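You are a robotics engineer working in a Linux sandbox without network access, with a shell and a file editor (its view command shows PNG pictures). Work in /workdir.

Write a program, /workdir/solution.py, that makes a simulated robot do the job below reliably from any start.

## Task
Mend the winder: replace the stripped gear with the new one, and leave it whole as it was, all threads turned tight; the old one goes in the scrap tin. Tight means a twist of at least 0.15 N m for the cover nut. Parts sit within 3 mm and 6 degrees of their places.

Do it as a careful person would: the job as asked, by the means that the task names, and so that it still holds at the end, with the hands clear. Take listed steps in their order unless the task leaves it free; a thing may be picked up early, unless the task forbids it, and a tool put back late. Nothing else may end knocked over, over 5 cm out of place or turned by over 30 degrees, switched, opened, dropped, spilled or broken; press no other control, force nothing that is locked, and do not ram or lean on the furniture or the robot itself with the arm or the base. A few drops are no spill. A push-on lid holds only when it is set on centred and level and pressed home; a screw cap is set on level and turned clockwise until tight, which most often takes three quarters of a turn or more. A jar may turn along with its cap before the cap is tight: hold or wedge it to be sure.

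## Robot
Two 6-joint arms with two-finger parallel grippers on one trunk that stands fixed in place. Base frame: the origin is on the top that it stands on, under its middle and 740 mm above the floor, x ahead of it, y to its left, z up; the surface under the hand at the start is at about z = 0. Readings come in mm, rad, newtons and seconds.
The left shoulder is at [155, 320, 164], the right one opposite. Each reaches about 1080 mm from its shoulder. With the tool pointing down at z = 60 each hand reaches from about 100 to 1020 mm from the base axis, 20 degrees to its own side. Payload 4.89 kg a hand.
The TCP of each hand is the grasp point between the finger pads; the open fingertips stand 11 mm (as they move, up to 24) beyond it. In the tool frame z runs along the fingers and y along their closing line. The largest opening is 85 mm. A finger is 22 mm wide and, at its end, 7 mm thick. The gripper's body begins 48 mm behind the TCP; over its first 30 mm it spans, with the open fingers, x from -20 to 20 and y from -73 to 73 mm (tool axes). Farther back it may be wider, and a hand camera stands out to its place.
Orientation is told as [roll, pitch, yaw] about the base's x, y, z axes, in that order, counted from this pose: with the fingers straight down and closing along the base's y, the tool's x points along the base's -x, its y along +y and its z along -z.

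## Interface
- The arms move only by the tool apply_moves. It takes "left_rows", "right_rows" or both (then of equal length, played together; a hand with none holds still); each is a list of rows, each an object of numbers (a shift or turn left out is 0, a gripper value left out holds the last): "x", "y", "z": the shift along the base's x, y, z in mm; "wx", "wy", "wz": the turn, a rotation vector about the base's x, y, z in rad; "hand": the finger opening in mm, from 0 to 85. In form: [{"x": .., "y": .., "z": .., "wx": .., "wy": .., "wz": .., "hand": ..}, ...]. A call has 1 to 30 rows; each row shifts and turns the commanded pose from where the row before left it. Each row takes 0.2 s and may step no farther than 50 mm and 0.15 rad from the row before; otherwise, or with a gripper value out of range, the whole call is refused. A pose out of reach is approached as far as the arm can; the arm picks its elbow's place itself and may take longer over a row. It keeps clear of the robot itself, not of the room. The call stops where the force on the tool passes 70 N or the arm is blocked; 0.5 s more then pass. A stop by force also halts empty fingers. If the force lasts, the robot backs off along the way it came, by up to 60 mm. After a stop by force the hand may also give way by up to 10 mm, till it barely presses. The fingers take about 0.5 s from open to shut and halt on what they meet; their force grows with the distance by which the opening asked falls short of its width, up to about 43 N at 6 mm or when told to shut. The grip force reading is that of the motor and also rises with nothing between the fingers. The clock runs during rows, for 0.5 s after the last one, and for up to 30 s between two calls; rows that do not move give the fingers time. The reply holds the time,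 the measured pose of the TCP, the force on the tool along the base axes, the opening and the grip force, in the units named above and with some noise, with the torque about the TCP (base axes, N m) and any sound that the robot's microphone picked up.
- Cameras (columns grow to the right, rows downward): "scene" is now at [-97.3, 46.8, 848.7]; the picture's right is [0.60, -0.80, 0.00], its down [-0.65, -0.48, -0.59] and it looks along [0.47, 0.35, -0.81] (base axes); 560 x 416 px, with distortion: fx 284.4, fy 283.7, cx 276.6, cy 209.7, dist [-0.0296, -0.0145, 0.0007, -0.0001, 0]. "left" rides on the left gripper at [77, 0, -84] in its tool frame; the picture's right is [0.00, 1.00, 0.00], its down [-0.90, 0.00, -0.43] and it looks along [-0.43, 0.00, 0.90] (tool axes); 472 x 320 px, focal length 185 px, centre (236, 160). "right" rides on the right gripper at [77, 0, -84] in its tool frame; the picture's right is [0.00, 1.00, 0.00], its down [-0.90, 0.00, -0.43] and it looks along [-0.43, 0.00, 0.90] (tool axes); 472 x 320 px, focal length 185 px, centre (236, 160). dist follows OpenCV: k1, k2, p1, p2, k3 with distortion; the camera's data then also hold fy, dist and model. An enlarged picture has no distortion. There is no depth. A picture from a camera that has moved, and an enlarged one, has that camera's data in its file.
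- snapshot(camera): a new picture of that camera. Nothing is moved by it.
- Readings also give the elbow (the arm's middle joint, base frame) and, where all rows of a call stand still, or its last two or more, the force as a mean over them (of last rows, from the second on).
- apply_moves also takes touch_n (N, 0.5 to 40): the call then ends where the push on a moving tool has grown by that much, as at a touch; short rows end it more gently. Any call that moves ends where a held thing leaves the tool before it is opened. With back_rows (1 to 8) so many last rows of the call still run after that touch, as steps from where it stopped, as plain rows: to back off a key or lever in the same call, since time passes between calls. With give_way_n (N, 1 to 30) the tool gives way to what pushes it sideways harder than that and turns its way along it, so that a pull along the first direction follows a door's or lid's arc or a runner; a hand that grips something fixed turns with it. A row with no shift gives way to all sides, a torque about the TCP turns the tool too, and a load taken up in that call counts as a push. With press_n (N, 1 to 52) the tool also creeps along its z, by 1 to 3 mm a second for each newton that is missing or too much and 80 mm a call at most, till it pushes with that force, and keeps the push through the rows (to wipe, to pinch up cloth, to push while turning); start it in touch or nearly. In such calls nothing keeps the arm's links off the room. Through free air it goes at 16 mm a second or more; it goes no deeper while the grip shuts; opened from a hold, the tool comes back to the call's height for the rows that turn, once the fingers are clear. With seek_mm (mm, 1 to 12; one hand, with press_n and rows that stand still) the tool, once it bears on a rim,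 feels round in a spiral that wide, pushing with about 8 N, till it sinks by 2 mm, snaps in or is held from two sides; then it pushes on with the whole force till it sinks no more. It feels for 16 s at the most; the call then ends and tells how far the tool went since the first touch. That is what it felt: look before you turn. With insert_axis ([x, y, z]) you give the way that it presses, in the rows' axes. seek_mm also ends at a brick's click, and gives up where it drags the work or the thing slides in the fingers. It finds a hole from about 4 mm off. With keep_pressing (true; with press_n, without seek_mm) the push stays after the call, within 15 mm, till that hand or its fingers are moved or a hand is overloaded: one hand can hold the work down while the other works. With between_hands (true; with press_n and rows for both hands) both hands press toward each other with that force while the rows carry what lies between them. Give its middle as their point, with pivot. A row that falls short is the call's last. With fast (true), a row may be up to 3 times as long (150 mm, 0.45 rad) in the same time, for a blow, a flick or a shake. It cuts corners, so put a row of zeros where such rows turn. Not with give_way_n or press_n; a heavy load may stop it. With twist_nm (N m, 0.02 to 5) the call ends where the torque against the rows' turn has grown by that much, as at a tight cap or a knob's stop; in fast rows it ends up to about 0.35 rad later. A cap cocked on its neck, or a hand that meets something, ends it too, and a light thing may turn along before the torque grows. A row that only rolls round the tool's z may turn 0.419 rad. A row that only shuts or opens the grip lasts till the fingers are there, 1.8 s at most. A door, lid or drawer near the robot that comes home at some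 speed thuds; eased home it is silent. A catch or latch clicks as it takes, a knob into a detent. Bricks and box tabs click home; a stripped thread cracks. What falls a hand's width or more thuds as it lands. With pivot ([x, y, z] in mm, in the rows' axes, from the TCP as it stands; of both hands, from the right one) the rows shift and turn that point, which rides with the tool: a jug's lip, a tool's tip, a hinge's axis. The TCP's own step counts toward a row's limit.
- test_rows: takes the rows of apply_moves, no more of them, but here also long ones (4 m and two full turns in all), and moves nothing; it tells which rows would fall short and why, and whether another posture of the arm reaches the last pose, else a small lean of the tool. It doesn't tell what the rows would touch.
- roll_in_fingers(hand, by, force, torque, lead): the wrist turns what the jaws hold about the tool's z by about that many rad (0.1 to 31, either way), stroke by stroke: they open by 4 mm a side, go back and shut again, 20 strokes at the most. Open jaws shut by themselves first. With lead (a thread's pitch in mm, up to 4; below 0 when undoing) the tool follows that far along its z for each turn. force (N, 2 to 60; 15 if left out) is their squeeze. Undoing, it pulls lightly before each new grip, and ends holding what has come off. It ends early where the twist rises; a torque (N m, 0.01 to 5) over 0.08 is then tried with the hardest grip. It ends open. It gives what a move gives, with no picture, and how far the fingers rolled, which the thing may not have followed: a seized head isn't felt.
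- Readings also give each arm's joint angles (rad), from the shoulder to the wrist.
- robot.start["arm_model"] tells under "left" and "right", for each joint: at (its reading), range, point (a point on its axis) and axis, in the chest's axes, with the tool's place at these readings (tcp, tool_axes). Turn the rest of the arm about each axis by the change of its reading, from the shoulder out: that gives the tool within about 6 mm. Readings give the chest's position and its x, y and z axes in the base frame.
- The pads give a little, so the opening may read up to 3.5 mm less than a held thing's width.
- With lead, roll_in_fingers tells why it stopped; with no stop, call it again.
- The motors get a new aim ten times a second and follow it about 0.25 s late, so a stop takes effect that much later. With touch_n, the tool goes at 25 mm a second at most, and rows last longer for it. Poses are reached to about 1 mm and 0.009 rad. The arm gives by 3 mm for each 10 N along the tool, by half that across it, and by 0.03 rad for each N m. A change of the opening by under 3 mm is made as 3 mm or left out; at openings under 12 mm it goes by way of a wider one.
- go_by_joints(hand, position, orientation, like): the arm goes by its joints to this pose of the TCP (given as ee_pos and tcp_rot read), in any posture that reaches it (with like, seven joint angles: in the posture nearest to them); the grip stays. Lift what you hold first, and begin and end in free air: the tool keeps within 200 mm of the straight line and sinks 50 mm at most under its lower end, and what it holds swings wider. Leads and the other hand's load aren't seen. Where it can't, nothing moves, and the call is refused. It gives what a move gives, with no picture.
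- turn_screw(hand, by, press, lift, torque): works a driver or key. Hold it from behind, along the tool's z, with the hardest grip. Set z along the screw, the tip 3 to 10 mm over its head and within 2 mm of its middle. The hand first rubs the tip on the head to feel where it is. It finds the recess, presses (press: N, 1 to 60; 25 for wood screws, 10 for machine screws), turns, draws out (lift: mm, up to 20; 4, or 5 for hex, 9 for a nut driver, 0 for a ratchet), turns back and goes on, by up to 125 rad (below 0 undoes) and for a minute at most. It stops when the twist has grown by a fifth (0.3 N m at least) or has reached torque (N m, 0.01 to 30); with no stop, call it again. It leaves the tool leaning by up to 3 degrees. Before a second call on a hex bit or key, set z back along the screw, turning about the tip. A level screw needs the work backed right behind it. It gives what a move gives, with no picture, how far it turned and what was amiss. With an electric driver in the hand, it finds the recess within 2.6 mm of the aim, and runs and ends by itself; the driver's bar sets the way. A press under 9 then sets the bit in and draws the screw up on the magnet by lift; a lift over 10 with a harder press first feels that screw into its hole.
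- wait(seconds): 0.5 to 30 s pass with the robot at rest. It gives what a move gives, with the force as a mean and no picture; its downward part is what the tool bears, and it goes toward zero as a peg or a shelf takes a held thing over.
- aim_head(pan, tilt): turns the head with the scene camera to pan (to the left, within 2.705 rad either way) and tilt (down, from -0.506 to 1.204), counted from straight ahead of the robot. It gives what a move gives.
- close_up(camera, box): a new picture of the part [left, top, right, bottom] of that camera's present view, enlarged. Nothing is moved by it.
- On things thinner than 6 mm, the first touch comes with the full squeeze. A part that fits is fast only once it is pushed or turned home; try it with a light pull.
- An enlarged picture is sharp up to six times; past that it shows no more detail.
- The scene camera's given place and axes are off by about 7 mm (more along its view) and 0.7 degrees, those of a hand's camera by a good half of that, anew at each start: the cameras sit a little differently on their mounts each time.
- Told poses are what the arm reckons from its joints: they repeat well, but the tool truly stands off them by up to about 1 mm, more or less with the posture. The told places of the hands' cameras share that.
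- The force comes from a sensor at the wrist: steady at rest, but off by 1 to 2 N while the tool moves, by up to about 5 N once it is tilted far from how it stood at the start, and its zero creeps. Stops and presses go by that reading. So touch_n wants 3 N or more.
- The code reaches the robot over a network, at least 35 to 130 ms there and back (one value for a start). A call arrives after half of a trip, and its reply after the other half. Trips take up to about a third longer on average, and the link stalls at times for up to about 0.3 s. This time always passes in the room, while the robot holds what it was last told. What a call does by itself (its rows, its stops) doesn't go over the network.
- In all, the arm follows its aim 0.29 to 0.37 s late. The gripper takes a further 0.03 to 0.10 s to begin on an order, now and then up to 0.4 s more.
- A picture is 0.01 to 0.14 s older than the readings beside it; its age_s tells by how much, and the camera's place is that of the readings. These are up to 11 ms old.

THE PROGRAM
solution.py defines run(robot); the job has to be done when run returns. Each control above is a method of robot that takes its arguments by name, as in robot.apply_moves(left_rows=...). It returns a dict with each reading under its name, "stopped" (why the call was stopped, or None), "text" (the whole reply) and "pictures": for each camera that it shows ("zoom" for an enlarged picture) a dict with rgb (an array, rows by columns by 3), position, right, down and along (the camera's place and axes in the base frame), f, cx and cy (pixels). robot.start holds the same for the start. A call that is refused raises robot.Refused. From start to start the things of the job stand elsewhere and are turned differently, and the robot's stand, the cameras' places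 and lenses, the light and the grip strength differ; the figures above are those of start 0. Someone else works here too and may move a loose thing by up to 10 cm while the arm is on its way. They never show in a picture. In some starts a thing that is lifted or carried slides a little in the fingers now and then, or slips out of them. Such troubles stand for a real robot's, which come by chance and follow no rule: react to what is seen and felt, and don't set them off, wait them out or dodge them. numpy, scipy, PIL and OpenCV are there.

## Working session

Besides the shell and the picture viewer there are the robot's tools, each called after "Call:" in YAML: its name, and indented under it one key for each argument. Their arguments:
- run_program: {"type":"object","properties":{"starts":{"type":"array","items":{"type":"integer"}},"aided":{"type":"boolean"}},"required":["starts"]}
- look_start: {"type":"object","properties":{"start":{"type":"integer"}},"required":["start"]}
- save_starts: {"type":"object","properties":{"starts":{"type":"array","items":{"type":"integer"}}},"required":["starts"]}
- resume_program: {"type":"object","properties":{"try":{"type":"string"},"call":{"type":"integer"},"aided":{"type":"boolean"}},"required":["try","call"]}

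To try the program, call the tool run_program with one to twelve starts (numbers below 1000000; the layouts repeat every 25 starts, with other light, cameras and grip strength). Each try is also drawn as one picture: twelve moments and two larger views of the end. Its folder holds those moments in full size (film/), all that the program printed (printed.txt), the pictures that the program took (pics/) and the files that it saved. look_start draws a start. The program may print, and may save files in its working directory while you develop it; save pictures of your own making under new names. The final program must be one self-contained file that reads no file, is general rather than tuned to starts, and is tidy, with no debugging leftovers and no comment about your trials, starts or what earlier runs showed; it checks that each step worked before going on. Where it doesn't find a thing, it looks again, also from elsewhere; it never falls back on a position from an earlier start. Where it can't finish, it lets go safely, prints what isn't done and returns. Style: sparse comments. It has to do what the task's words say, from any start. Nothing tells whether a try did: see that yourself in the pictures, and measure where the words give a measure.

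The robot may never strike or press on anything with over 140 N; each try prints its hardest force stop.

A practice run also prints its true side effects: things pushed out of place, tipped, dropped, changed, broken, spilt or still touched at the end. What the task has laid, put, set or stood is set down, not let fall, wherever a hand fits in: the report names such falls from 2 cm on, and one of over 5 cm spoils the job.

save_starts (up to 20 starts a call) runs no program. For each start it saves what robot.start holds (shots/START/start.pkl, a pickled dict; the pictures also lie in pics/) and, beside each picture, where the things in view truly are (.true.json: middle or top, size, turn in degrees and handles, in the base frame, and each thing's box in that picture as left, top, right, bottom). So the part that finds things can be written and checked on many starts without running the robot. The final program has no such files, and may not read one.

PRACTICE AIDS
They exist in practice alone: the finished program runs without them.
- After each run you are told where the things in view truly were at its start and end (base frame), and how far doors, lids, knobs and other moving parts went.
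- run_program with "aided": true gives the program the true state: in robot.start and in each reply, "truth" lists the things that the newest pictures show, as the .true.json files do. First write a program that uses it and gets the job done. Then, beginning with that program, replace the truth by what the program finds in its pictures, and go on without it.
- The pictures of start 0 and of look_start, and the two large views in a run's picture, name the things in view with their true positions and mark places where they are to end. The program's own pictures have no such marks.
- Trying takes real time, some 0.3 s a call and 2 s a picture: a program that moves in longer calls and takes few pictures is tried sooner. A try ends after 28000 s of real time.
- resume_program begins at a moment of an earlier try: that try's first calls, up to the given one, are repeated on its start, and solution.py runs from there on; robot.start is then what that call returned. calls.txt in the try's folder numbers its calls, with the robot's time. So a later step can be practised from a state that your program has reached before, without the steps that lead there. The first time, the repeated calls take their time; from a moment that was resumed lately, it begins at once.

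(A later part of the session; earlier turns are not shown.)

```bash
cd /workdir; cat dev/p4.py
```

```text
# Looking and getting about

SAFE_HEIGHT = 340.0
HELPER_REST = flat(380, -340, SAFE_HEIGHT)
LOOKOUTS = ((300, 200, 0.0), (260, 60, QUARTER), (340, 0, 0.0), (400, 420, 0.0), (330, 300, -QUARTER))
COARSE, FINE, CLOSE = (8, 6, 4, 3, 2, 1.5), (5, 3, 2, 1.3, 1.2), (1.8, 1.5, 1.2, 1.2)


class Bench:
    def __init__(self, robot):
        self.robot = robot
        self.hand, self.helper = Arm(robot, "left"), Arm(robot, "right")
        self.mount, self.gain, self.table, self.dice = np.zeros(6), 1.0, None, np.random.default_rng(0)
        self.camera = View(robot.start["pictures"]["left"], self.mount, self.hand.frame @ FLIP, self.hand.gap)
        self.eye = np.linalg.inv(self.hand.frame) @ self.camera.told
        self.winder, self.tin = Part("winder", WINDER), Part("scrap tin", TIN)
        self.old, self.new = OldGear("stripped gear", OLD_GEAR, flat(0, 0, 20)), NewGear("new gear", NEW_GEAR, flat(0, 0, 20))
        self.cover, self.core = Cover("cover", COVER, flat(0, 0, 43)), Core("core", CORE, flat(0, 40, 52))
        self.nuts = [Nut("nut", NUT, flat(x, 0, 48)) for x in (STUD_X, -STUD_X)]
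        self.parts = [self.winder, self.tin, self.old, self.new, self.cover, *self.nuts, self.core]

    def known(self, *but):
        return [part for part in self.parts if part.local is not None and not part.lost and part not in but]

    def look(self, points=None):
        """A picture from the left hand, enlarged on the points if some are given."""
        zoom = 1.0
        if points is not None:
            q = put(np.linalg.inv(self.hand.frame @ self.eye), points)
            uv = q[:, :2] / np.maximum(q[:, 2:], 20) * self.camera.f + self.camera.centre
            size = np.array(self.camera.rgb.shape[1::-1], float)
            zoom = min(5.0, *(size / (np.ptp(uv, axis=0) + 34)))
        if zoom < 1.2:
            picture = self.robot.snapshot(camera="left")["pictures"]["left"]
        else:
            half = size / zoom / 2
            middle = np.clip((uv.min(0) + uv.max(0)) / 2, half + 0.01, size - half - 0.01)
            picture = self.robot.close_up(camera="left", box=[*map(float, np.r_[middle - half, middle + half])])["pictures"]["zoom"]
        return View(picture, self.mount, camera_frame(picture) @ np.linalg.inv(self.eye) @ FLIP, self.hand.gap, self.gain)

    def setting(self, part):
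        """The part's shape with what rides on it, and the blocks of everything else."""
        riders = [other for other in self.known() if other.on is part]
        blocks = part.form.blocks + [put(other.local, block) for other in riders for block in other.form.blocks]
        return Shape(part.form.edges, blocks), [block for other in self.known(part, *riders) for block in other.blocks]

    def spread(self, part, depth=0.0):
        return [8, 8, depth, depth / 500, depth / 500, 0.3 if part in self.nuts or not part.round else 0]

    def seated(self, part):
        return part.on is self.winder and np.linalg.norm((part.local - part.seat)[:2, 3]) < 3

    def in_tin(self, part):
        x, y, z = put(np.linalg.inv(self.tin.frame) @ part.frame, part.middle)
        return abs(x) < 45 and abs(y) < 35 and z < 20 + part.height / 2

    def sight(self, part, views=None):
        """Looks whether the part is about where it is thought to be, and corrects its place."""
        if self.seated(part) and not self.sight(self.winder):
            return False
        form, others = self.setting(part)
        reaches = CLOSE if self.seated(part) and part not in self.nuts else FINE
        frame, share, seen = fit(form, part.frame, views or [self.look(part.cloud)], self.spread(part), reaches, others)
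        if share < 0.55 or seen < 0.12:
            return False
        part.place(frame, part.on)
        return True

    def find(self, part, views, centre, radius, form=None, depth=0.0):
        """Searches pictures for the part standing on the table."""
        own, others = self.setting(part)
        form, best, best_mark = form or own, None, 0.5
        for view in views:
            for start in search(form, view, 0.0, centre, radius, not part.round, others):
                frame, share, seen = fit(form, start, [view], self.spread(part, depth), COARSE, others)
                around = view.project(put(frame, ring(part.radius + 14, 0, DARK)[None, :, :3]))
                shown = sample(view.roof_with(others), around, 999) < -9
                mark = share - 0.5 * np.sum(shown & (sample(view.bare, around, 0) == 0)) / max(shown.sum(), 1)
                if mark > best_mark and seen > 0.35:
                    best, best_mark = frame, mark
        if best is None:
            return False
        part.place(flat(*best[:2, 3], 0, yaw_of(part.frame if part.round and part.local is not None else best)))
        part.lost = False
        return True

    def gauge(self, arm, opening, skip=None):
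        """A function that tells how far the hand and its load are from everything else at a pose."""
        things = np.vstack([self.table.points, *(part.cloud for part in self.known(skip, arm.load))])
        tree, points = cKDTree(things), hand_points(round(opening))
        if arm.load and arm.load is not skip:
            points = np.vstack([points, put(arm.load.local, arm.load.points)])

        def clearance(frame):
            world, wrist = put(frame, points), arm.wrist_line(frame)
            distance, nearest = tree.query(world, distance_upper_bound=20)
            close = put(np.linalg.inv(frame), things[np.unique(nearest[distance < 20])])
            above = world[:, 2] - self.table.at(self.table.height, world[:, :2])
            return min(20, distance.min(), 1.5 * outside_hand(close, round(opening)), 4 * above.min(),
                       min(tree.query(wrist, distance_upper_bound=70)[0].min(), wrist[:, 2].min()) - WRIST_RADIUS)
        return clearance

    def route(self, arm, goal, opening, then):
        """Stops of a low, clear way to the goal from which the arm can go on to `then`; None if there is none."""
        clearance, start = self.gauge(arm, opening), arm.aim
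        ends = [(end, clearance(end)) for end in (start, goal)]

        def clear(frames):
            for at in frames:
                need = min(room + np.linalg.norm((at - end)[:2, 3]) / 2 + 30 * np.abs(at - end)[:3, :3].max() for end, room in ends)
                if clearance(at) < min(need, 16) - 2:
                    return False
            return True

        if clear(arm.between(start, goal, 12)) and arm.can_reach([goal, *then]):
            return [goal]
        middle = (start + goal)[:2, 3] / 2 - arm.foot
        wide = arm.foot + middle * max(1.0, 340 / np.linalg.norm(middle))
        for detour, least in ((False, 0), (True, 0), (True, 170)):
            for z in np.arange(max(start[2, 3], goal[2, 3], least), SAFE_HEIGHT + 80, 12):
                up, over = raised(start, z - start[2, 3]), raised(goal, z - goal[2, 3])
                across = [up] + [pose((*wide, z), end[:3, :3]) for end in (start, goal) if detour] + [over]
                if clear(frame for a, b in zip(across, across[1:]) for frame in arm.between(a, b, 15)):
                    if min(map(clearance, arm.between(over, goal, 10))) > min(4, ends[1][1] - 1) and arm.can_reach([*across, goal, *then]):
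                        return [*across, goal]
                    break
        return None

    def approach(self, goals, rise=0.0, opening=None, skip=None, arm=None):
        """Goes to `rise` above the best of the goals that is clear and in reach; returns that pose.

        A goal is a cost, a pose and maybe a later pose that has to be possible too."""
        arm = arm or self.hand
        gap = arm.gap if opening is None else opening
        clearance, ranked = self.gauge(arm, gap, skip or arm.load), []
        for cost, *poses in goals:
            for at in poses:
                room, out = clearance(at), at[:2, 3] - arm.foot
                if room < 2 or abs(arm.wrist_at(at)) > arm.wrist_limit:
                    break
                cramped = max(0.0, (250 - np.linalg.norm(out)) / 200 - at[:2, 2] @ out / np.linalg.norm(out))
                cost += 4 * tilt_of(at) + 0.15 * abs(arm.wrist_at(at) - arm.wrist) + max(0, 15 - room) / 3 + 8 * cramped
            else:
                ranked.append((cost, poses))
        options = (poses for _, poses in sorted(ranked, key=first)
                   if all(clearance(raised(poses[0], z)) > 2 for z in np.arange(rise, 0, -8)))
        for poses in itertools.islice(options, 40):
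            stops = self.route(arm, raised(poses[0], rise), gap, poses)
            if stops:
                arm.move(stops, opening)
                return poses[0]
        raise Snag("no clear way was found")

    def look_down_on(self, point, height, yaw):
        """Brings the camera over a point, at this yaw or the nearest that can be had."""
        ahead = 77 - 0.14 * (height + 84 - point[2])
        self.approach([(abs(by) + more / 60, flat(*point[:2], height + more, yaw + by) @ flat(ahead, 0))
                       for by in np.arange(-3, 4) * 0.5 for more in (0, 60, 130)], opening=None if self.hand.load else 85)

    def look_around(self, point, height, points=None):
        """Slanting pictures of a point from up to three sides."""
        views = []
        for bearing in (2.1, 0.0, -2.1)[::1 if self.hand.wrist > 0 else -1]:
            goals = []
            for by, z in itertools.product(np.arange(-3, 4) * 0.45, (height, height + 80)):
                eye = flat(*point[:2], z, bearing + by) @ flat(-0.55 * (z + 84 - point[2]), 0)
                behind_shoulder = max(0.0, 270 - np.linalg.norm(eye[:2, 3] - self.hand.foot))
                cost = 2 * abs(by) + (z - height) / 60 + behind_shoulder / 25
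                goals += [(cost + 0.2 * abs(twist), eye @ flat(0, 0, 0, twist) @ flat(77, 0)) for twist in np.arange(-2, 3) * 0.6]
            with contextlib.suppress(Snag):
                self.approach(goals, opening=85)
                views.append(self.look(points))
        return views

    def look_out(self, x, y, yaw):
        self.hand.move([raised(self.hand.aim, max(0, SAFE_HEIGHT - self.hand.aim[2, 3])), flat(x, y, SAFE_HEIGHT, yaw)],
                       None if self.hand.load else 85)
        return self.look()

    def rest_helper(self):
        aim = self.helper.aim
        self.helper.move([raised(aim, max(0, SAFE_HEIGHT - aim[2, 3])), HELPER_REST])

    def survey(self):
        """Finds the winder, learns how the camera sits from three views of it, then finds the gear and the tin."""
        self.rest_helper()
        fitted = [self.cover, *self.nuts, self.core]
        whole = joined(WINDER, fitted)
        for lookout in LOOKOUTS:
            raw = self.look_out(*lookout).rgb / self.gain
            self.gain = TABLE_COLOUR / np.maximum(np.median(raw[10:170, 90:380].reshape(-1, 3), axis=0), 10)
            views = [self.look()]
            if self.find(self.winder, views, lookout, 300, whole, 6.0):
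                break
        else:
            raise Snag("the winder was not found")
        for part in [self.old, *fitted]:
            part.on, part.local = self.winder, part.seat
        self.map_table(views)
        for yaw in (QUARTER, 0, -QUARTER):
            self.look_down_on(self.cover.frame[:3, 3], 190, yaw)
            views += [self.look(), self.look(self.cover.cloud)]
        frame, share, _ = fit(whole, self.winder.frame, views, [20, 20, 0, 0, 0, 0.2], (12, *COARSE, 1.2, 1.2), mount=self.mount)
        if share < 0.7:
            self.mount[:] = 0
            raise Snag("the views of the winder did not agree")
        self.winder.place(frame)
        wide = views[:1] + views[1::2]
        for part in (self.new, self.tin):
            if not self.find(part, wide, frame[:2, 3], 420):
                self.locate(part)
        self.map_table(wide)

    def map_table(self, views):
        self.table = Table(views, [block for part in self.known() for block in part.blocks], self.winder.frame[:2, 3], self.hand.foot)

    def scan(self, part):
        """Looks for the part standing on the table: from above its last place, then from the lookouts."""
        if part.local is not None:
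            last = part.frame[:3, 3] * (1, 1, 0)
            for height, yaw, radius in ((170, yaw_of(self.hand.aim), 130), (240, QUARTER, 220), (240, -QUARTER, 220)):
                self.look_down_on(last, height + (part is self.winder) * 50, yaw)
                views = [self.look()]
                if self.find(part, views, last, radius):
                    self.sight(part, views)
                    return True
            if part.colour:
                return False
        return any(self.find(part, [self.look_out(*lookout)], lookout, 380) for lookout in LOOKOUTS)

    def hunt(self, part):
        """Looks for the part lying any way up, around its last place."""
        last = put((self.winder if part.local is None else part).frame, part.middle) * (1, 1, 0)
        twins = [put(twin.frame, twin.middle) for twin in self.known(part) if twin.form is part.form]
        for shift in ((0, 0), (0, -200), (-170, 0), (0, 200), (170, 0), (40, 40)):
            centre = last + (*shift, 0)
            views, likely = self.look_around(centre, 200), []
            if len(views) < 2:
                continue
            self.sight(self.winder, views)
            others = self.setting(part)[1]
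            for point in blobs(part, views, others, centre):
                mark, frame = Silhouettes(part, views, others, point).best(2)
                point = put(frame, part.middle)
                if mark > 0.3 and all(np.linalg.norm(point - other) > 18 for other in twins):
                    likely.append((mark, point))
            if any(self.examine(part, point) for _, point in sorted(likely, key=first, reverse=True)[:2]):
                return True
        return False

    def examine(self, part, point):
        """Looks closely whether the part lies at this point, and how."""
        views = self.look_around(point, point[2] + 130, point + brick(*[(-1.3 * part.span, 1.3 * part.span)] * 3))
        others = self.setting(part)[1]
        outlines = Silhouettes(part, views, others, point)
        mark, frame = outlines.best()
        starts, lean = [frame] * (tilt_of(frame) < 0.6), 0.2
        if part in self.nuts and tilt_of(frame) < 2:
            level = outlines.rested(flat(*put(frame, part.middle)) @ pose(-part.middle))
            starts, lean = [level @ flat(0, 0, 0, by) for by in (0, 0.21, 0.42)], 0.0
        spread = [5, 5, 5 * outlines.propped, lean, lean, 0.3]
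        reaches = (4, 3, 2, 2, 1.5, 1.2) if part.round else (*COARSE, 1.5, 1.2)
        fits = [fit(part.standing_form or part.form, start, views, spread, reaches, others) for start in starts if views]
        fitted, share, _ = max(fits, key=lambda option: option[1], default=(None, 0, 0))
        if share > 0.45 and mark > 0.3:
            self.note(part, fitted)
        elif mark > (0.6 if part is self.new else 0.45):
            self.note(part, frame)
        else:
            return False
        return True

    def note(self, part, frame):
        """Takes a part that was found as on its seat, standing in the tin or on the table, or else lying awry."""
        yaw = yaw_of(part.frame if part.round and part.local is not None else frame)
        *off, up = (np.linalg.inv(self.winder.frame) @ frame - part.seat)[:3, 3]
        part.place(frame)
        part.lost = False
        if tilt_of(frame) > 0.12:
            return
        if np.linalg.norm(off) < 2.5 and -4 < up < part.entry and (part.round or abs(wrapped(yaw - yaw_of(self.winder.frame))) < 0.1):
            part.on = self.winder
            part.local = raised(part.seat, up * (up > 2.5)) @ flat(0, 0, 0, (yaw - yaw_of(self.winder.frame)) * part.round)
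        elif frame[2, 3] < 8 and self.in_tin(part):
            part.place(flat(*frame[:2, 3], 4, yaw), self.tin)
        elif frame[2, 3] < 8:
            part.place(flat(*frame[:2, 3], 0, yaw))

    def locate(self, part):
        """Finds a part that is not where it was."""
        if part.on is self.winder:
            self.locate(self.winder)
            found = not part.lost and self.sight(part)
        else:
            found = not part.lost and self.scan(part)
        if not found and not (part.colour and self.hunt(part)):
            raise Missing(f"the {part.name} was not found")
```

```bash
cd /workdir; cat dev/p5.py
```

```text
# The job

LEAD = PITCH / (2 * math.pi)
THREAD = 6.7
LIGHT_GRIP, FREE_GRIP = 23.0, 34.0
TIGHT = 0.3
TRIES = 8


class Mender(Bench):
    def grasps(self, part):
        """(cost, hand pose) for the ways to grip the part from above."""
        frame, seated = part.frame, self.seated(part)
        yaw = -QUARTER if part is self.core else QUARTER
        if part.round and part is not self.core:
            yaw = (yaw + yaw_of(self.winder.frame) if seated else yaw_of(self.hand.aim)) - yaw_of(frame)
        turns = np.arange(-5, 7) * math.pi / 6 if part.round else (0.0, math.pi)
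        for by in (0.0,) if seated and part is self.core else turns:
            for pitch in (0.0,) if seated else (0.0, 0.15, -0.15, 0.3, -0.3, 0.45, -0.45):
                tips = frame @ flat(*part.pinch + UP * 7 * abs(math.sin(pitch)), yaw + by) @ tipped(pitch)
                yield (3.0 if part is self.core else 0.3) * abs(by), tips @ flat(-4 * np.sign(pitch), 0, fingertip(part.width))

    def stand(self, part, local, gap):
        """Cost and hand pose for setting a part that is held like this down at the origin, as upright as can be."""
        options = []
        for rest in part.rests:
            at = part.resting(rest) @ np.linalg.inv(local)
            low = put(at, hand_points(round(gap)))[:, 2].min()
            cost = 8 * rest + 2.5 * tilt_of(at) ** 2 + 0.3 * max(0, 5 - low)
            options.append((cost + 50 * (tilt_of(at) > 1.1 or low < 1.5), at))
        return min(options, key=first)

    def cross_grasps(self, part, frame, waist):
        """(cost, hand pose, part's frame) for the ways to grip a fallen part so that it can be turned upward."""
        (level, gap, heading), tilt = waist, tilt_of(frame)
        bearings, rolls = [math.atan2(frame[1, 2], frame[0, 2])], (0.0, -0.35, 0.35)
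        if math.sin(tilt) < 0.25:
            tilt, bearings, rolls = round(tilt / math.pi) * math.pi, np.arange(8) * math.pi / 4, (0.0,)
        lying = tipped(tilt) @ pose(-UP * level)
        floor = put(lying, part.points)[:, 2].min()
        for roll, lean, half in itertools.product(rolls, np.linspace(-1.05, 1.05, 15), (0, math.pi)):
            spin, options = pose(axes=turn(lying[:3, 2] * roll)), []
            for depth, side in itertools.product((8, 4, 1), (0, -4, 4, -8, 8)):
                at = flat(0, 0, 0, heading) @ tipped(lean) @ flat(0, 0, 0, half) @ flat(side, 0, fingertip(gap) - depth)
                low = put(spin @ at, hand_points(round(gap)))[:, 2].min() - floor
                cost = self.stand(part, np.linalg.inv(at) @ lying, gap)[0] + 3 / depth + (side / 5) ** 2 + 6 * abs(roll)
                options.append((cost + 0.3 * max(0, 5 - low) + 50 * (low < 1.5), at))
            cost, at = min(options, key=first)
            for bearing in bearings if cost < 50 else ():
                around = flat(*put(frame, UP * level), bearing) @ spin
                yield cost, around @ at, around @ lying

    def pick_up(self, part):
        """Gets hold of a part that lies awry, and lifts it."""
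        frame, tilt = part.frame, tilt_of(part.frame)
        rise = part.cloud[:, 2].max() - put(frame, part.pinch)[2] + 30
        ways = [(part.width, [(*grasp, frame) for grasp in self.grasps(part)])] * (tilt < 0.6 or not part.waists)
        ways += [(waist.gap, list(self.cross_grasps(part, frame, waist)))
                 for waist in part.waists if not waist.heading or abs(tilt - QUARTER) < 0.4]
        for (width, options), spare in itertools.product(ways, (20, 10)):
            goals = [(cost + self.dice.random() / 2, goal) for cost, goal, _ in options]
            with contextlib.suppress(Snag):
                goal = self.approach(goals, rise, min(85.0, width + spare), part)
                break
        else:
            raise Snag(f"the fingers cannot get at the {part.name}")
        part.place(next(lying for _, other, lying in options if other is goal))
        self.close_on(part, goal, width)
        self.hold(part)
        self.lift_off(part, 30)

    def recover(self, part):
        """Finds the part if it is lost, and stands it on the table if it lies awry."""
        for _ in range(6):
            if part.lost:
                self.locate(part)
            if not part.awry:
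                return
            self.pick_up(part)
            self.park(part)
        raise Snag(f"the {part.name} does not stay upright")

    def line_up(self, part):
        """Brings the open fingers over the part and watches that it is really there; returns the grip's pose."""
        rise = part.height - part.pinch[2] + 12
        for _ in range(4):
            self.recover(part)
            frame = part.frame
            goal = self.approach(self.grasps(part), rise, part.width + 20, part)
            for _ in range(2):
                if not self.sight(part):
                    self.locate(part)
                    break
                shift = apart(part.frame, frame)
                goal = (pose((part.frame - frame)[:3, 3]) if part.round else part.frame @ np.linalg.inv(frame)) @ goal
                frame = part.frame
                if shift > 8:
                    break
                self.hand.settle(raised(goal, rise))
                self.hand.play([STILL])
            else:
                if shift < 1:
                    return goal
        part.lost = True
        raise Snag(f"the {part.name} did not stay put")

    def close_on(self, part, goal, width):
        hand = self.hand
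        hand.settle(raised(goal, hand.aim[2, 3] - goal[2, 3]))
        if hand.feel(goal[2, 3] - hand.aim[2, 3], 5):
            if hand.frame[2, 3] > goal[2, 3] + 4:
                part.lost = True
                raise Snag(f"the fingers met something over the {part.name}")
            goal = raised(goal, hand.frame[2, 3] - goal[2, 3] + 3)
        hand.settle(goal)
        hand.grip(0)
        if abs(hand.gap - width) > 3:
            part.lost = True
            raise Snag(f"the fingers did not get the {part.name}")

    def hold(self, part):
        """Notes that the part now rides in the fingers, which have centred it between them."""
        part.place(part.frame, self.hand)
        part.local[1, 3] -= put(part.local, part.pinch)[1]
        self.hand.load = part

    def check_hold(self, part):
        """Measures how the part lies in the fingers, for it may have slid."""
        view = self.look(part.cloud)
        hand = view.tool @ FLIP
        centre = pose(put(part.local, part.pinch))
        offset = np.linalg.inv(centre) @ part.local
        form = moved(part.held_form or part.form, offset)
        spin = 0.3 if part in self.nuts else 0 if part.round else 0.04
        slides = list(itertools.product((0, 2.5, -2.5, 5, -5), (0, -4, -8, -12) if part is self.core else (0,)))
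        for sink, shifts, bound, least in ((0.1, [(0, 0)], 1.0, 0.55), (2.0, slides, 16.0, 0.45)):
            starts = [hand @ centre @ flat(x, 0, z, by) for x, z in shifts for by in (0, 0.21, -0.21)[:3 if part in self.nuts else 1]]
            tries = [fit(form, start, [view], [3, 0.4, sink, 0.003, 0.02, spin], (2.5, 2, 1.5, 1, 1)) for start in starts]
            frame, share, _ = max(tries, key=lambda t: t[1] - 0.01 * apart(t[0], hand @ centre))
            if share > least and apart(frame, hand @ centre) < bound:
                part.local = np.linalg.inv(hand) @ frame @ offset
                return True
        return False

    def take(self, part):
        """Gets the part into the fingers, off its seat if it is there, and lifts it."""
        goal, seated = self.line_up(part), self.seated(part)
        if seated and part in self.nuts:
            self.unscrew(part, goal)
        else:
            self.close_on(part, goal, part.width)
            if seated and part is self.core:
                self.pull_core()
            else:
                self.hold(part)
        self.lift_off(part, max(1.0, part.seat[2, 3] + part.entry + 10 - part.frame[2, 3]) if seated else 20)

    def lift_off(self, part, by):
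        if self.hand.feel(by, 8):
            self.let_go()
            part.lost = True
            raise Snag(f"the {part.name} is stuck")

    def fetch(self, part):
        """Takes the part with a fresh and level grip."""
        if self.hand.load:
            self.park(part)
            part.lost = True
        self.take(part)
        if tilt_of(part.local) > 0.1:
            self.park(part)
            self.take(part)

    def pull_core(self):
        """Pulls the core off while the right hand holds the winder down by the cover's tab."""
        hand, helper = self.hand, self.helper
        grip = np.linalg.inv(hand.frame) @ self.core.frame
        press = self.cover.frame @ pose((0, -4, 27), turn((0.72, 0, 0))) @ flat(0, 0, fingertip(0))
        back = raised(press, 12) @ flat(0, 0, 90)
        self.approach([(0, back)], opening=0, arm=helper)
        try:
            helper.move([raised(press, 12)], step=30)
            if not helper.feel(-18, 5):
                raise Snag("the right hand did not find the cover's tab")
            helper.play([{"z": -5.0}, STILL], free=False)
            start = hand.frame[2, 3]
            for _ in range(6):
                up, down = [{"z": 2.0}] * 2, [{"z": -1.2}] * 2
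                reply = self.robot.apply_moves(left_rows=up, right_rows=down)
                hand.follow(reply, up, False), helper.follow(reply, down, False)
                if "pop" in reply["text"] or (hand.frame[2, 3] > start + 6 and abs(hand.read("force")[2]) < 4):
                    break
                if reply["stopped"]:
                    raise Snag("the core does not come off")
            else:
                raise Snag("the core does not come off")
            self.core.on, self.core.local, hand.load = hand, grip, self.core
        finally:
            if hand.load is None:
                hand.relax()
                hand.grip(self.core.width + 14)
            helper.play([{"z": max(0.0, raised(press, 12)[2, 3] - helper.aim[2, 3])}], free=False)
            helper.move([back], step=30)
            self.approach([(0, HELPER_REST)], arm=helper)

    def sweep(self, goal):
        """The wrist readings between which the hand can roll at this pose."""
        hand, now = self.hand, self.hand.wrist_at(goal)
        inward = (hand.foot - goal[:2, 3]) / np.linalg.norm(hand.foot - goal[:2, 3])
        goal, ends = pose(goal[:3, 3] + (*inward * 4, 0), goal[:3, :3]), []
        for way in (-1, 1):
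            whole = hand.wrist_limit - 0.03 - way * now
            for span in np.arange(whole, 0, -0.25):
                n = math.ceil(span / 0.25)
                if hand.can_reach([goal @ flat(0, 0, 0, way * span * k / n) for k in range(n + 1)]):
                    ends.append(now + way * (span if span == whole else span - 0.1))
                    break
            else:
                ends.append(now)
        if ends[1] - ends[0] < 0.8:
            raise Snag("the wrist has no room to turn the nut")
        return ends

    def roll(self, to, opening=None, lead=0.0, step=0.41, **options):
        """Rolls the wrist to a reading, following the thread by `lead`; returns the angle and whether it was stopped."""
        before = self.hand.wrist
        n = max(1, math.ceil(abs(to - before) / step))
        rows = [{"wz": float(to - before) / n, "z": float(to - before) / n * lead}] * n
        stopped = self.hand.play([{"hand": opening}] * (opening is not None) + rows, free=not lead, **options)
        return self.hand.wrist - before, stopped

    def unscrew(self, nut, goal):
        hand = self.hand
        low, high = self.sweep(goal)
        self.roll(low)
        self.close_on(nut, pose(goal[:3, 3], turn(UP * yaw_of(hand.aim))), nut.width)
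        stiff = True
        while nut.local[2, 3] < nut.seat[2, 3] + THREAD + 3:
            angle, stopped = self.roll(high, 0 if stiff else LIGHT_GRIP, LEAD)
            if stopped or abs(hand.gap - nut.width) > 3:
                raise Snag("the nut did not turn")
            nut.local = raised(nut.local, angle * LEAD)
            stiff = abs(hand.read("moment")[2]) > 0.12
            if nut.local[2, 3] > nut.seat[2, 3] + THREAD - 2.5:
                grip = np.linalg.inv(hand.frame) @ nut.frame
                if not hand.feel(5, 5, free=False):
                    nut.on, nut.local, hand.load = hand, flat(*grip[:3, 3], math.pi / 10), nut
                    hand.grip(0)
                    return
            self.roll(low, FREE_GRIP)
        raise Snag("the nut does not come off")

    def let_go(self, on=None):
        hand, part = self.hand, self.hand.load
        part.place(part.frame, on)
        hand.load = None
        hand.grip(hand.gap + 14)
        hand.lift(part.cloud[:, 2].max() + 38 - hand.frame[2, 3])

    def set_down(self, part, goal, floor):
        """Lowers the part from over the goal till it bears, and lets go if that is on the floor."""
        touched = self.hand.feel(goal[2, 3] - self.hand.aim[2, 3] - 10)
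        if not touched or part.cloud[:, 2].min() > floor + 12:
            raise Snag(f"the {part.name} did not come to stand")
        self.let_go()
        part.place(flat(*part.frame[:2, 3], floor, yaw_of(part.frame)))

    def parking(self, part, radius):
        """Free places on the table for the part, near the hand and well within its reach."""
        steps = np.arange(-400, 401, 20.0)
        spots = np.stack(np.meshgrid(steps, steps), -1).reshape(-1, 2) + self.winder.frame[:2, 3]
        things = np.vstack([other.cloud for other in self.known(part)] + [self.table.points])
        tall = things[things[:, 2] > 60]
        gap, tall_gap = (cKDTree(points[:, :2]).query(spots)[0] - radius for points in (things, tall))
        reach = np.linalg.norm(spots - self.hand.foot, axis=1)
        usable = (self.table.at(self.table.room, spots) > radius + 10) & (gap > 25) & (reach > 290) & (reach < 640) & (spots[:, 0] > 130)
        cost = np.linalg.norm(spots - self.hand.aim[:2, 3], axis=1) / 100 + np.maximum(0, 50 - gap) / 15 + np.maximum(0, 80 - tall_gap) / 30
        if part is self.core:
            cost += np.maximum(0, 90 - gap) / 30
        order = [i for i in np.argsort(cost) if usable[i]]
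        return [(cost[i], spots[i]) for i in order[:12] + order[12:100:8]]

    def park(self, part):
        """Sets the held part down on a free place; it counts as lost till it is seen to stand there."""
        crosswise = tilt_of(part.local) > 0.6
        if not crosswise:
            self.check_hold(part)
        poses, radius = [self.stand(part, part.local, self.hand.gap)[1]], part.radius
        lying = poses[0] @ part.local
        if tilt_of(lying) > 0.1:
            regrips = self.cross_grasps(part, lying, part.waists[0])
            poses, radius = poses + [min(regrips, key=lambda grasp: grasp[0] + 4 * tilt_of(grasp[1]))[1]], part.span
        yaw = yaw_of(self.hand.aim) - yaw_of(poses[0])
        goals = [(cost + 0.3 * abs(by), *(flat(*spot, 0, yaw + by) @ at for at in poses))
                 for cost, spot in self.parking(part, radius) for by in np.arange(-3, 4 + crosswise) * math.pi / 4]
        self.set_down(part, self.approach(goals, 16), 0.0)
        part.lost = crosswise or not self.sight(part)

    def clear_away(self, part):
        while part.on is not None or part.lost or part.awry:
            if self.hand.load:
                self.park(part)
            self.recover(part)
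            if part.on is not None:
                self.take(part)

    def scrap(self):
        gear, hand = self.old, self.hand
        if gear.lost:
            self.locate(gear)
        if not hand.load and self.in_tin(gear):
            return
        self.fetch(gear)
        self.check_hold(gear)
        for _ in range(4):
            tin, goals = self.tin.frame, []
            out = (tin[:2, 3] - hand.foot) / np.linalg.norm(tin[:2, 3] - hand.foot)
            for lean in (0.0, 0.15, 0.3, 0.45):
                for by in np.arange(-3, 5) * math.pi / 4:
                    axes = turn((-out[1] * lean, out[0] * lean, 0)) @ turn(UP * (yaw_of(gear.frame) + by))
                    at = pose((*tin[:2, 3] + out * 8 * (lean > 0), 4 - (gear.points @ axes[2]).min()), axes)
                    goals.append((0.0, at @ np.linalg.inv(gear.local)))
            goal = self.approach(goals, 36)
            if all(self.sight(self.tin) and hand.play([STILL] * 2) is False for _ in range(2)):
                if apart(tin, self.tin.frame) < 6:
                    break
            else:
                self.locate(self.tin)
        else:
            raise Snag("the tin did not stay put")
        self.set_down(gear, goal, 4.0)
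        gear.place(gear.frame, self.tin)
        gear.lost = not self.sight(gear)
        if gear.lost or not self.in_tin(gear):
            raise Snag("the stripped gear is not seen in the tin")

    def sink(self, part, level):
        """Lowers the held part, easing it past the tip of a pin; tells whether it bears with the hand under `level`."""
        hand = self.hand
        for _ in range(4):
            if not hand.feel(min(level - 9 - hand.frame[2, 3], -3), free=False):
                raise Snag(f"the {part.name} met nothing at its place")
            height = hand.frame[2, 3]
            if height < level:
                return True
            hand.push(6, 6, 1.0)
            if hand.frame[2, 3] > height - 1.5:
                break
        return hand.frame[2, 3] < level

    def offer(self, part, goal, slack):
        """Lowers the held part onto its pin till it bears within `slack` of the goal; each miss rules a spot out."""
        hand, height = self.hand, part.entry + 4
        steps = np.arange(-4, 4.1, 0.25)
        across = np.stack(np.meshgrid(steps, steps, 0.0), -1)[:, :, 0]
        spots, chance = put(goal, across), (1 + (across[..., 0] / 1.6) ** 2 + (across[..., 1] / 1.1) ** 2) ** -3
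        for tries in range(10):
            spot = spots.reshape(-1, 3)[np.argmax(cv2.GaussianBlur(chance, (0, 0), 2))]
            hand.move([pose(spot + UP * height, goal[:3, :3])])
            if self.sink(part, goal[2, 3] + slack + 0.25 * tries):
                return
            chance *= 1 - 0.9 * np.exp(-np.sum((spots - hand.frame[:3, 3])[..., :2] ** 2, -1) / 0.6)
            height = hand.frame[2, 3] - goal[2, 3] + 3
            hand.play([{"z": 2.0}], free=False)
        raise Snag(f"the {part.name} did not go onto its place")

    def bring(self, part):
        """Holds the part over its seat and measures both; returns the hand's pose that would seat it."""
        winder = self.winder
        self.fetch(part)
        for _ in range(4):
            turns = np.arange(-5, 7) * math.pi / 6 if part.round else [0.0]
            seats = [part.seat @ flat(0, 0, 0, by if part is self.core or not part.round else by + QUARTER + yaw_of(part.local)) for by in turns]
            goals = [winder.frame @ seat @ np.linalg.inv(part.local) for seat in seats]
            costs = np.abs(turns) * (6.0 if part is self.core else 0.5)
            goal = self.approach(zip(costs, goals), part.entry + 10)
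            seat, before = next(seat for seat, other in zip(seats, goals) if other is goal), winder.frame
            if not self.sight(winder):
                self.locate(winder)
            elif apart(before, winder.frame) < 5:
                self.check_hold(part)
                return winder.frame @ seat @ np.linalg.inv(part.local)
        raise Snag("the winder did not stay put")

    def lay_in(self, part):
        if part.lost:
            self.locate(part)
        if part.on is not self.winder or apart(part.local, part.seat) > 2.5:
            self.offer(part, self.bring(part), 3.0)
            self.let_go(self.winder)
        self.confirm(part)

    def confirm(self, part):
        part.on, part.local, part.lost = self.winder, part.seat @ flat(0, 0, 0, yaw_of(part.local) * part.round), False
        if not self.sight(part) or apart(part.local, part.seat) > 2.5:
            part.lost = True
            raise Snag(f"the {part.name} is not on its seat")

    def screw_on(self, nut):
        hand = self.hand
        goal = self.bring(nut)
        low, high = self.sweep(goal)
        axis = flat(*put(goal, nut.local[:3, 3]))

        def turned(frame, by):
            return axis @ flat(0, 0, by * LEAD, by) @ np.linalg.inv(axis) @ frame

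        angle, _ = self.roll(high)
        self.offer(nut, raised(turned(goal, angle), -angle * LEAD), THREAD + 1.2)
        hand.play([{"z": -1.5}], free=False)
        span = min(high - low, 3.5)
        hand.play(rows_along([turned(hand.aim, -span * t) for t in np.linspace(0, 1, 26)]), free=False)
        if not hand.feel(4, 5, free=False):
            raise Snag("the nut did not catch its thread")
        nut.place(nut.frame, self.winder)
        hand.load, total = None, span
        while total < THREAD / LEAD + 12:
            hand.grip(FREE_GRIP)
            hand.settle(pose((*axis[:2, 3], hand.aim[2, 3]), turn(UP * yaw_of(hand.aim))))
            self.roll(high)
            angle, stopped = self.roll(low, LIGHT_GRIP, LEAD, twist_nm=0.2)
            total -= angle
            if stopped or hand.read("moment")[2] > 0.15:
                break
        nut.local[2, 3] = nut.seat[2, 3] + max(0.0, THREAD - total * LEAD)
        self.tighten(low, high)
        hand.grip(FREE_GRIP + 6)
        hand.lift(30)
        if total < THREAD / LEAD - 8:
            raise Snag("the nut jammed before it was down")
        self.confirm(nut)

    def tighten(self, low, high):
        hand = self.hand
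        for _ in range(4):
            self.roll(min(high, max(hand.wrist, low + 2.0)), FREE_GRIP)
            zero = hand.read("moment")[2]
            hand.grip(0)
            while hand.wrist > low + 0.1:
                twist = hand.read("moment")[2] - zero
                if twist >= TIGHT:
                    return
                by = -0.06 if twist > 0.12 else -0.14
                hand.play([{"wz": by, "z": by * LEAD}, STILL, STILL], free=False)
        raise Snag("the nut does not get tight")

    def push_core_on(self):
        """Pushes the core home by its sides or, if that is not enough, by its top."""
        hand, core = self.hand, self.core
        self.offer(core, self.bring(core), 6.0)
        snapped = hand.push(34, 9, 2.5)
        self.let_go(self.winder)
        if not snapped:
            hand.move([pose(core.frame[:3, 3] + UP * (core.height + 36), turn(UP * yaw_of(hand.aim)))], 16)
            snapped = hand.feel(-24) and hand.push(52, 10, 2.5)
            hand.lift(20)
            hand.grip(core.width + 14)
        self.confirm(core)
        if not snapped:
            raise Snag("the core did not snap in")

    def inspect(self):
        self.look_down_on(self.cover.frame[:3, 3], 190, QUARTER)
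        for part in (self.cover, *self.nuts, self.core):
            self.confirm(part)

    def regroup(self):
        """Gets the hands free after a step went wrong."""
        hand = self.hand
        hand.relax()
        if not hand.load:
            hand.grip(min(85.0, max(hand.gap + 10, 40.0)))
        hand.feel(min(80.0, max(1.0, SAFE_HEIGHT - hand.aim[2, 3])), 10)
        if apart(self.helper.frame, HELPER_REST) > 20:
            self.rest_helper()

    def attempt(self, step, *args):
        for tries in range(TRIES):
            try:
                if tries:
                    self.regroup()
                return step(*args)
            except (Snag, self.robot.Refused) as snag:
                print(f"Setback: {snag}.")
                if tries == TRIES - 1 or isinstance(snag, Missing):
                    raise

    def withdraw(self):
        """Sets down whatever is still held, on a free place or else right below, and takes the hand away."""
        hand = self.hand
        with contextlib.suppress(Snag, self.robot.Refused):
            self.regroup()
            if hand.load:
                self.park(hand.load)
        with contextlib.suppress(Snag, self.robot.Refused):
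            if hand.load and hand.feel(-hand.aim[2, 3]):
                self.let_go()
            hand.lift(60)

    def steps(self):
        far, near = self.nuts
        return [("look over the bench", self.survey), ("take the core off", self.clear_away, self.core),
                ("take the first nut off", self.clear_away, far), ("take the second nut off", self.clear_away, near),
                ("take the cover off", self.clear_away, self.cover), ("put the old gear in the tin", self.scrap),
                ("fit the new gear", self.lay_in, self.new), ("put the cover on", self.lay_in, self.cover),
                ("tighten the first nut", self.screw_on, near), ("tighten the second nut", self.screw_on, far),
                ("push the core on", self.push_core_on), ("check the winder", self.inspect)]


def run(robot):
    mender = Mender(robot)
    steps = mender.steps()
    try:
        while steps:
            mender.attempt(*steps[0][1:])
            steps.pop(0)
        print("The winder is mended.")
    except (Snag, robot.Refused) as snag:
        print(f"Stopped, because {snag}. Not done: " + "; ".join(step[0] for step in steps) + ".")
    mender.withdraw()
```

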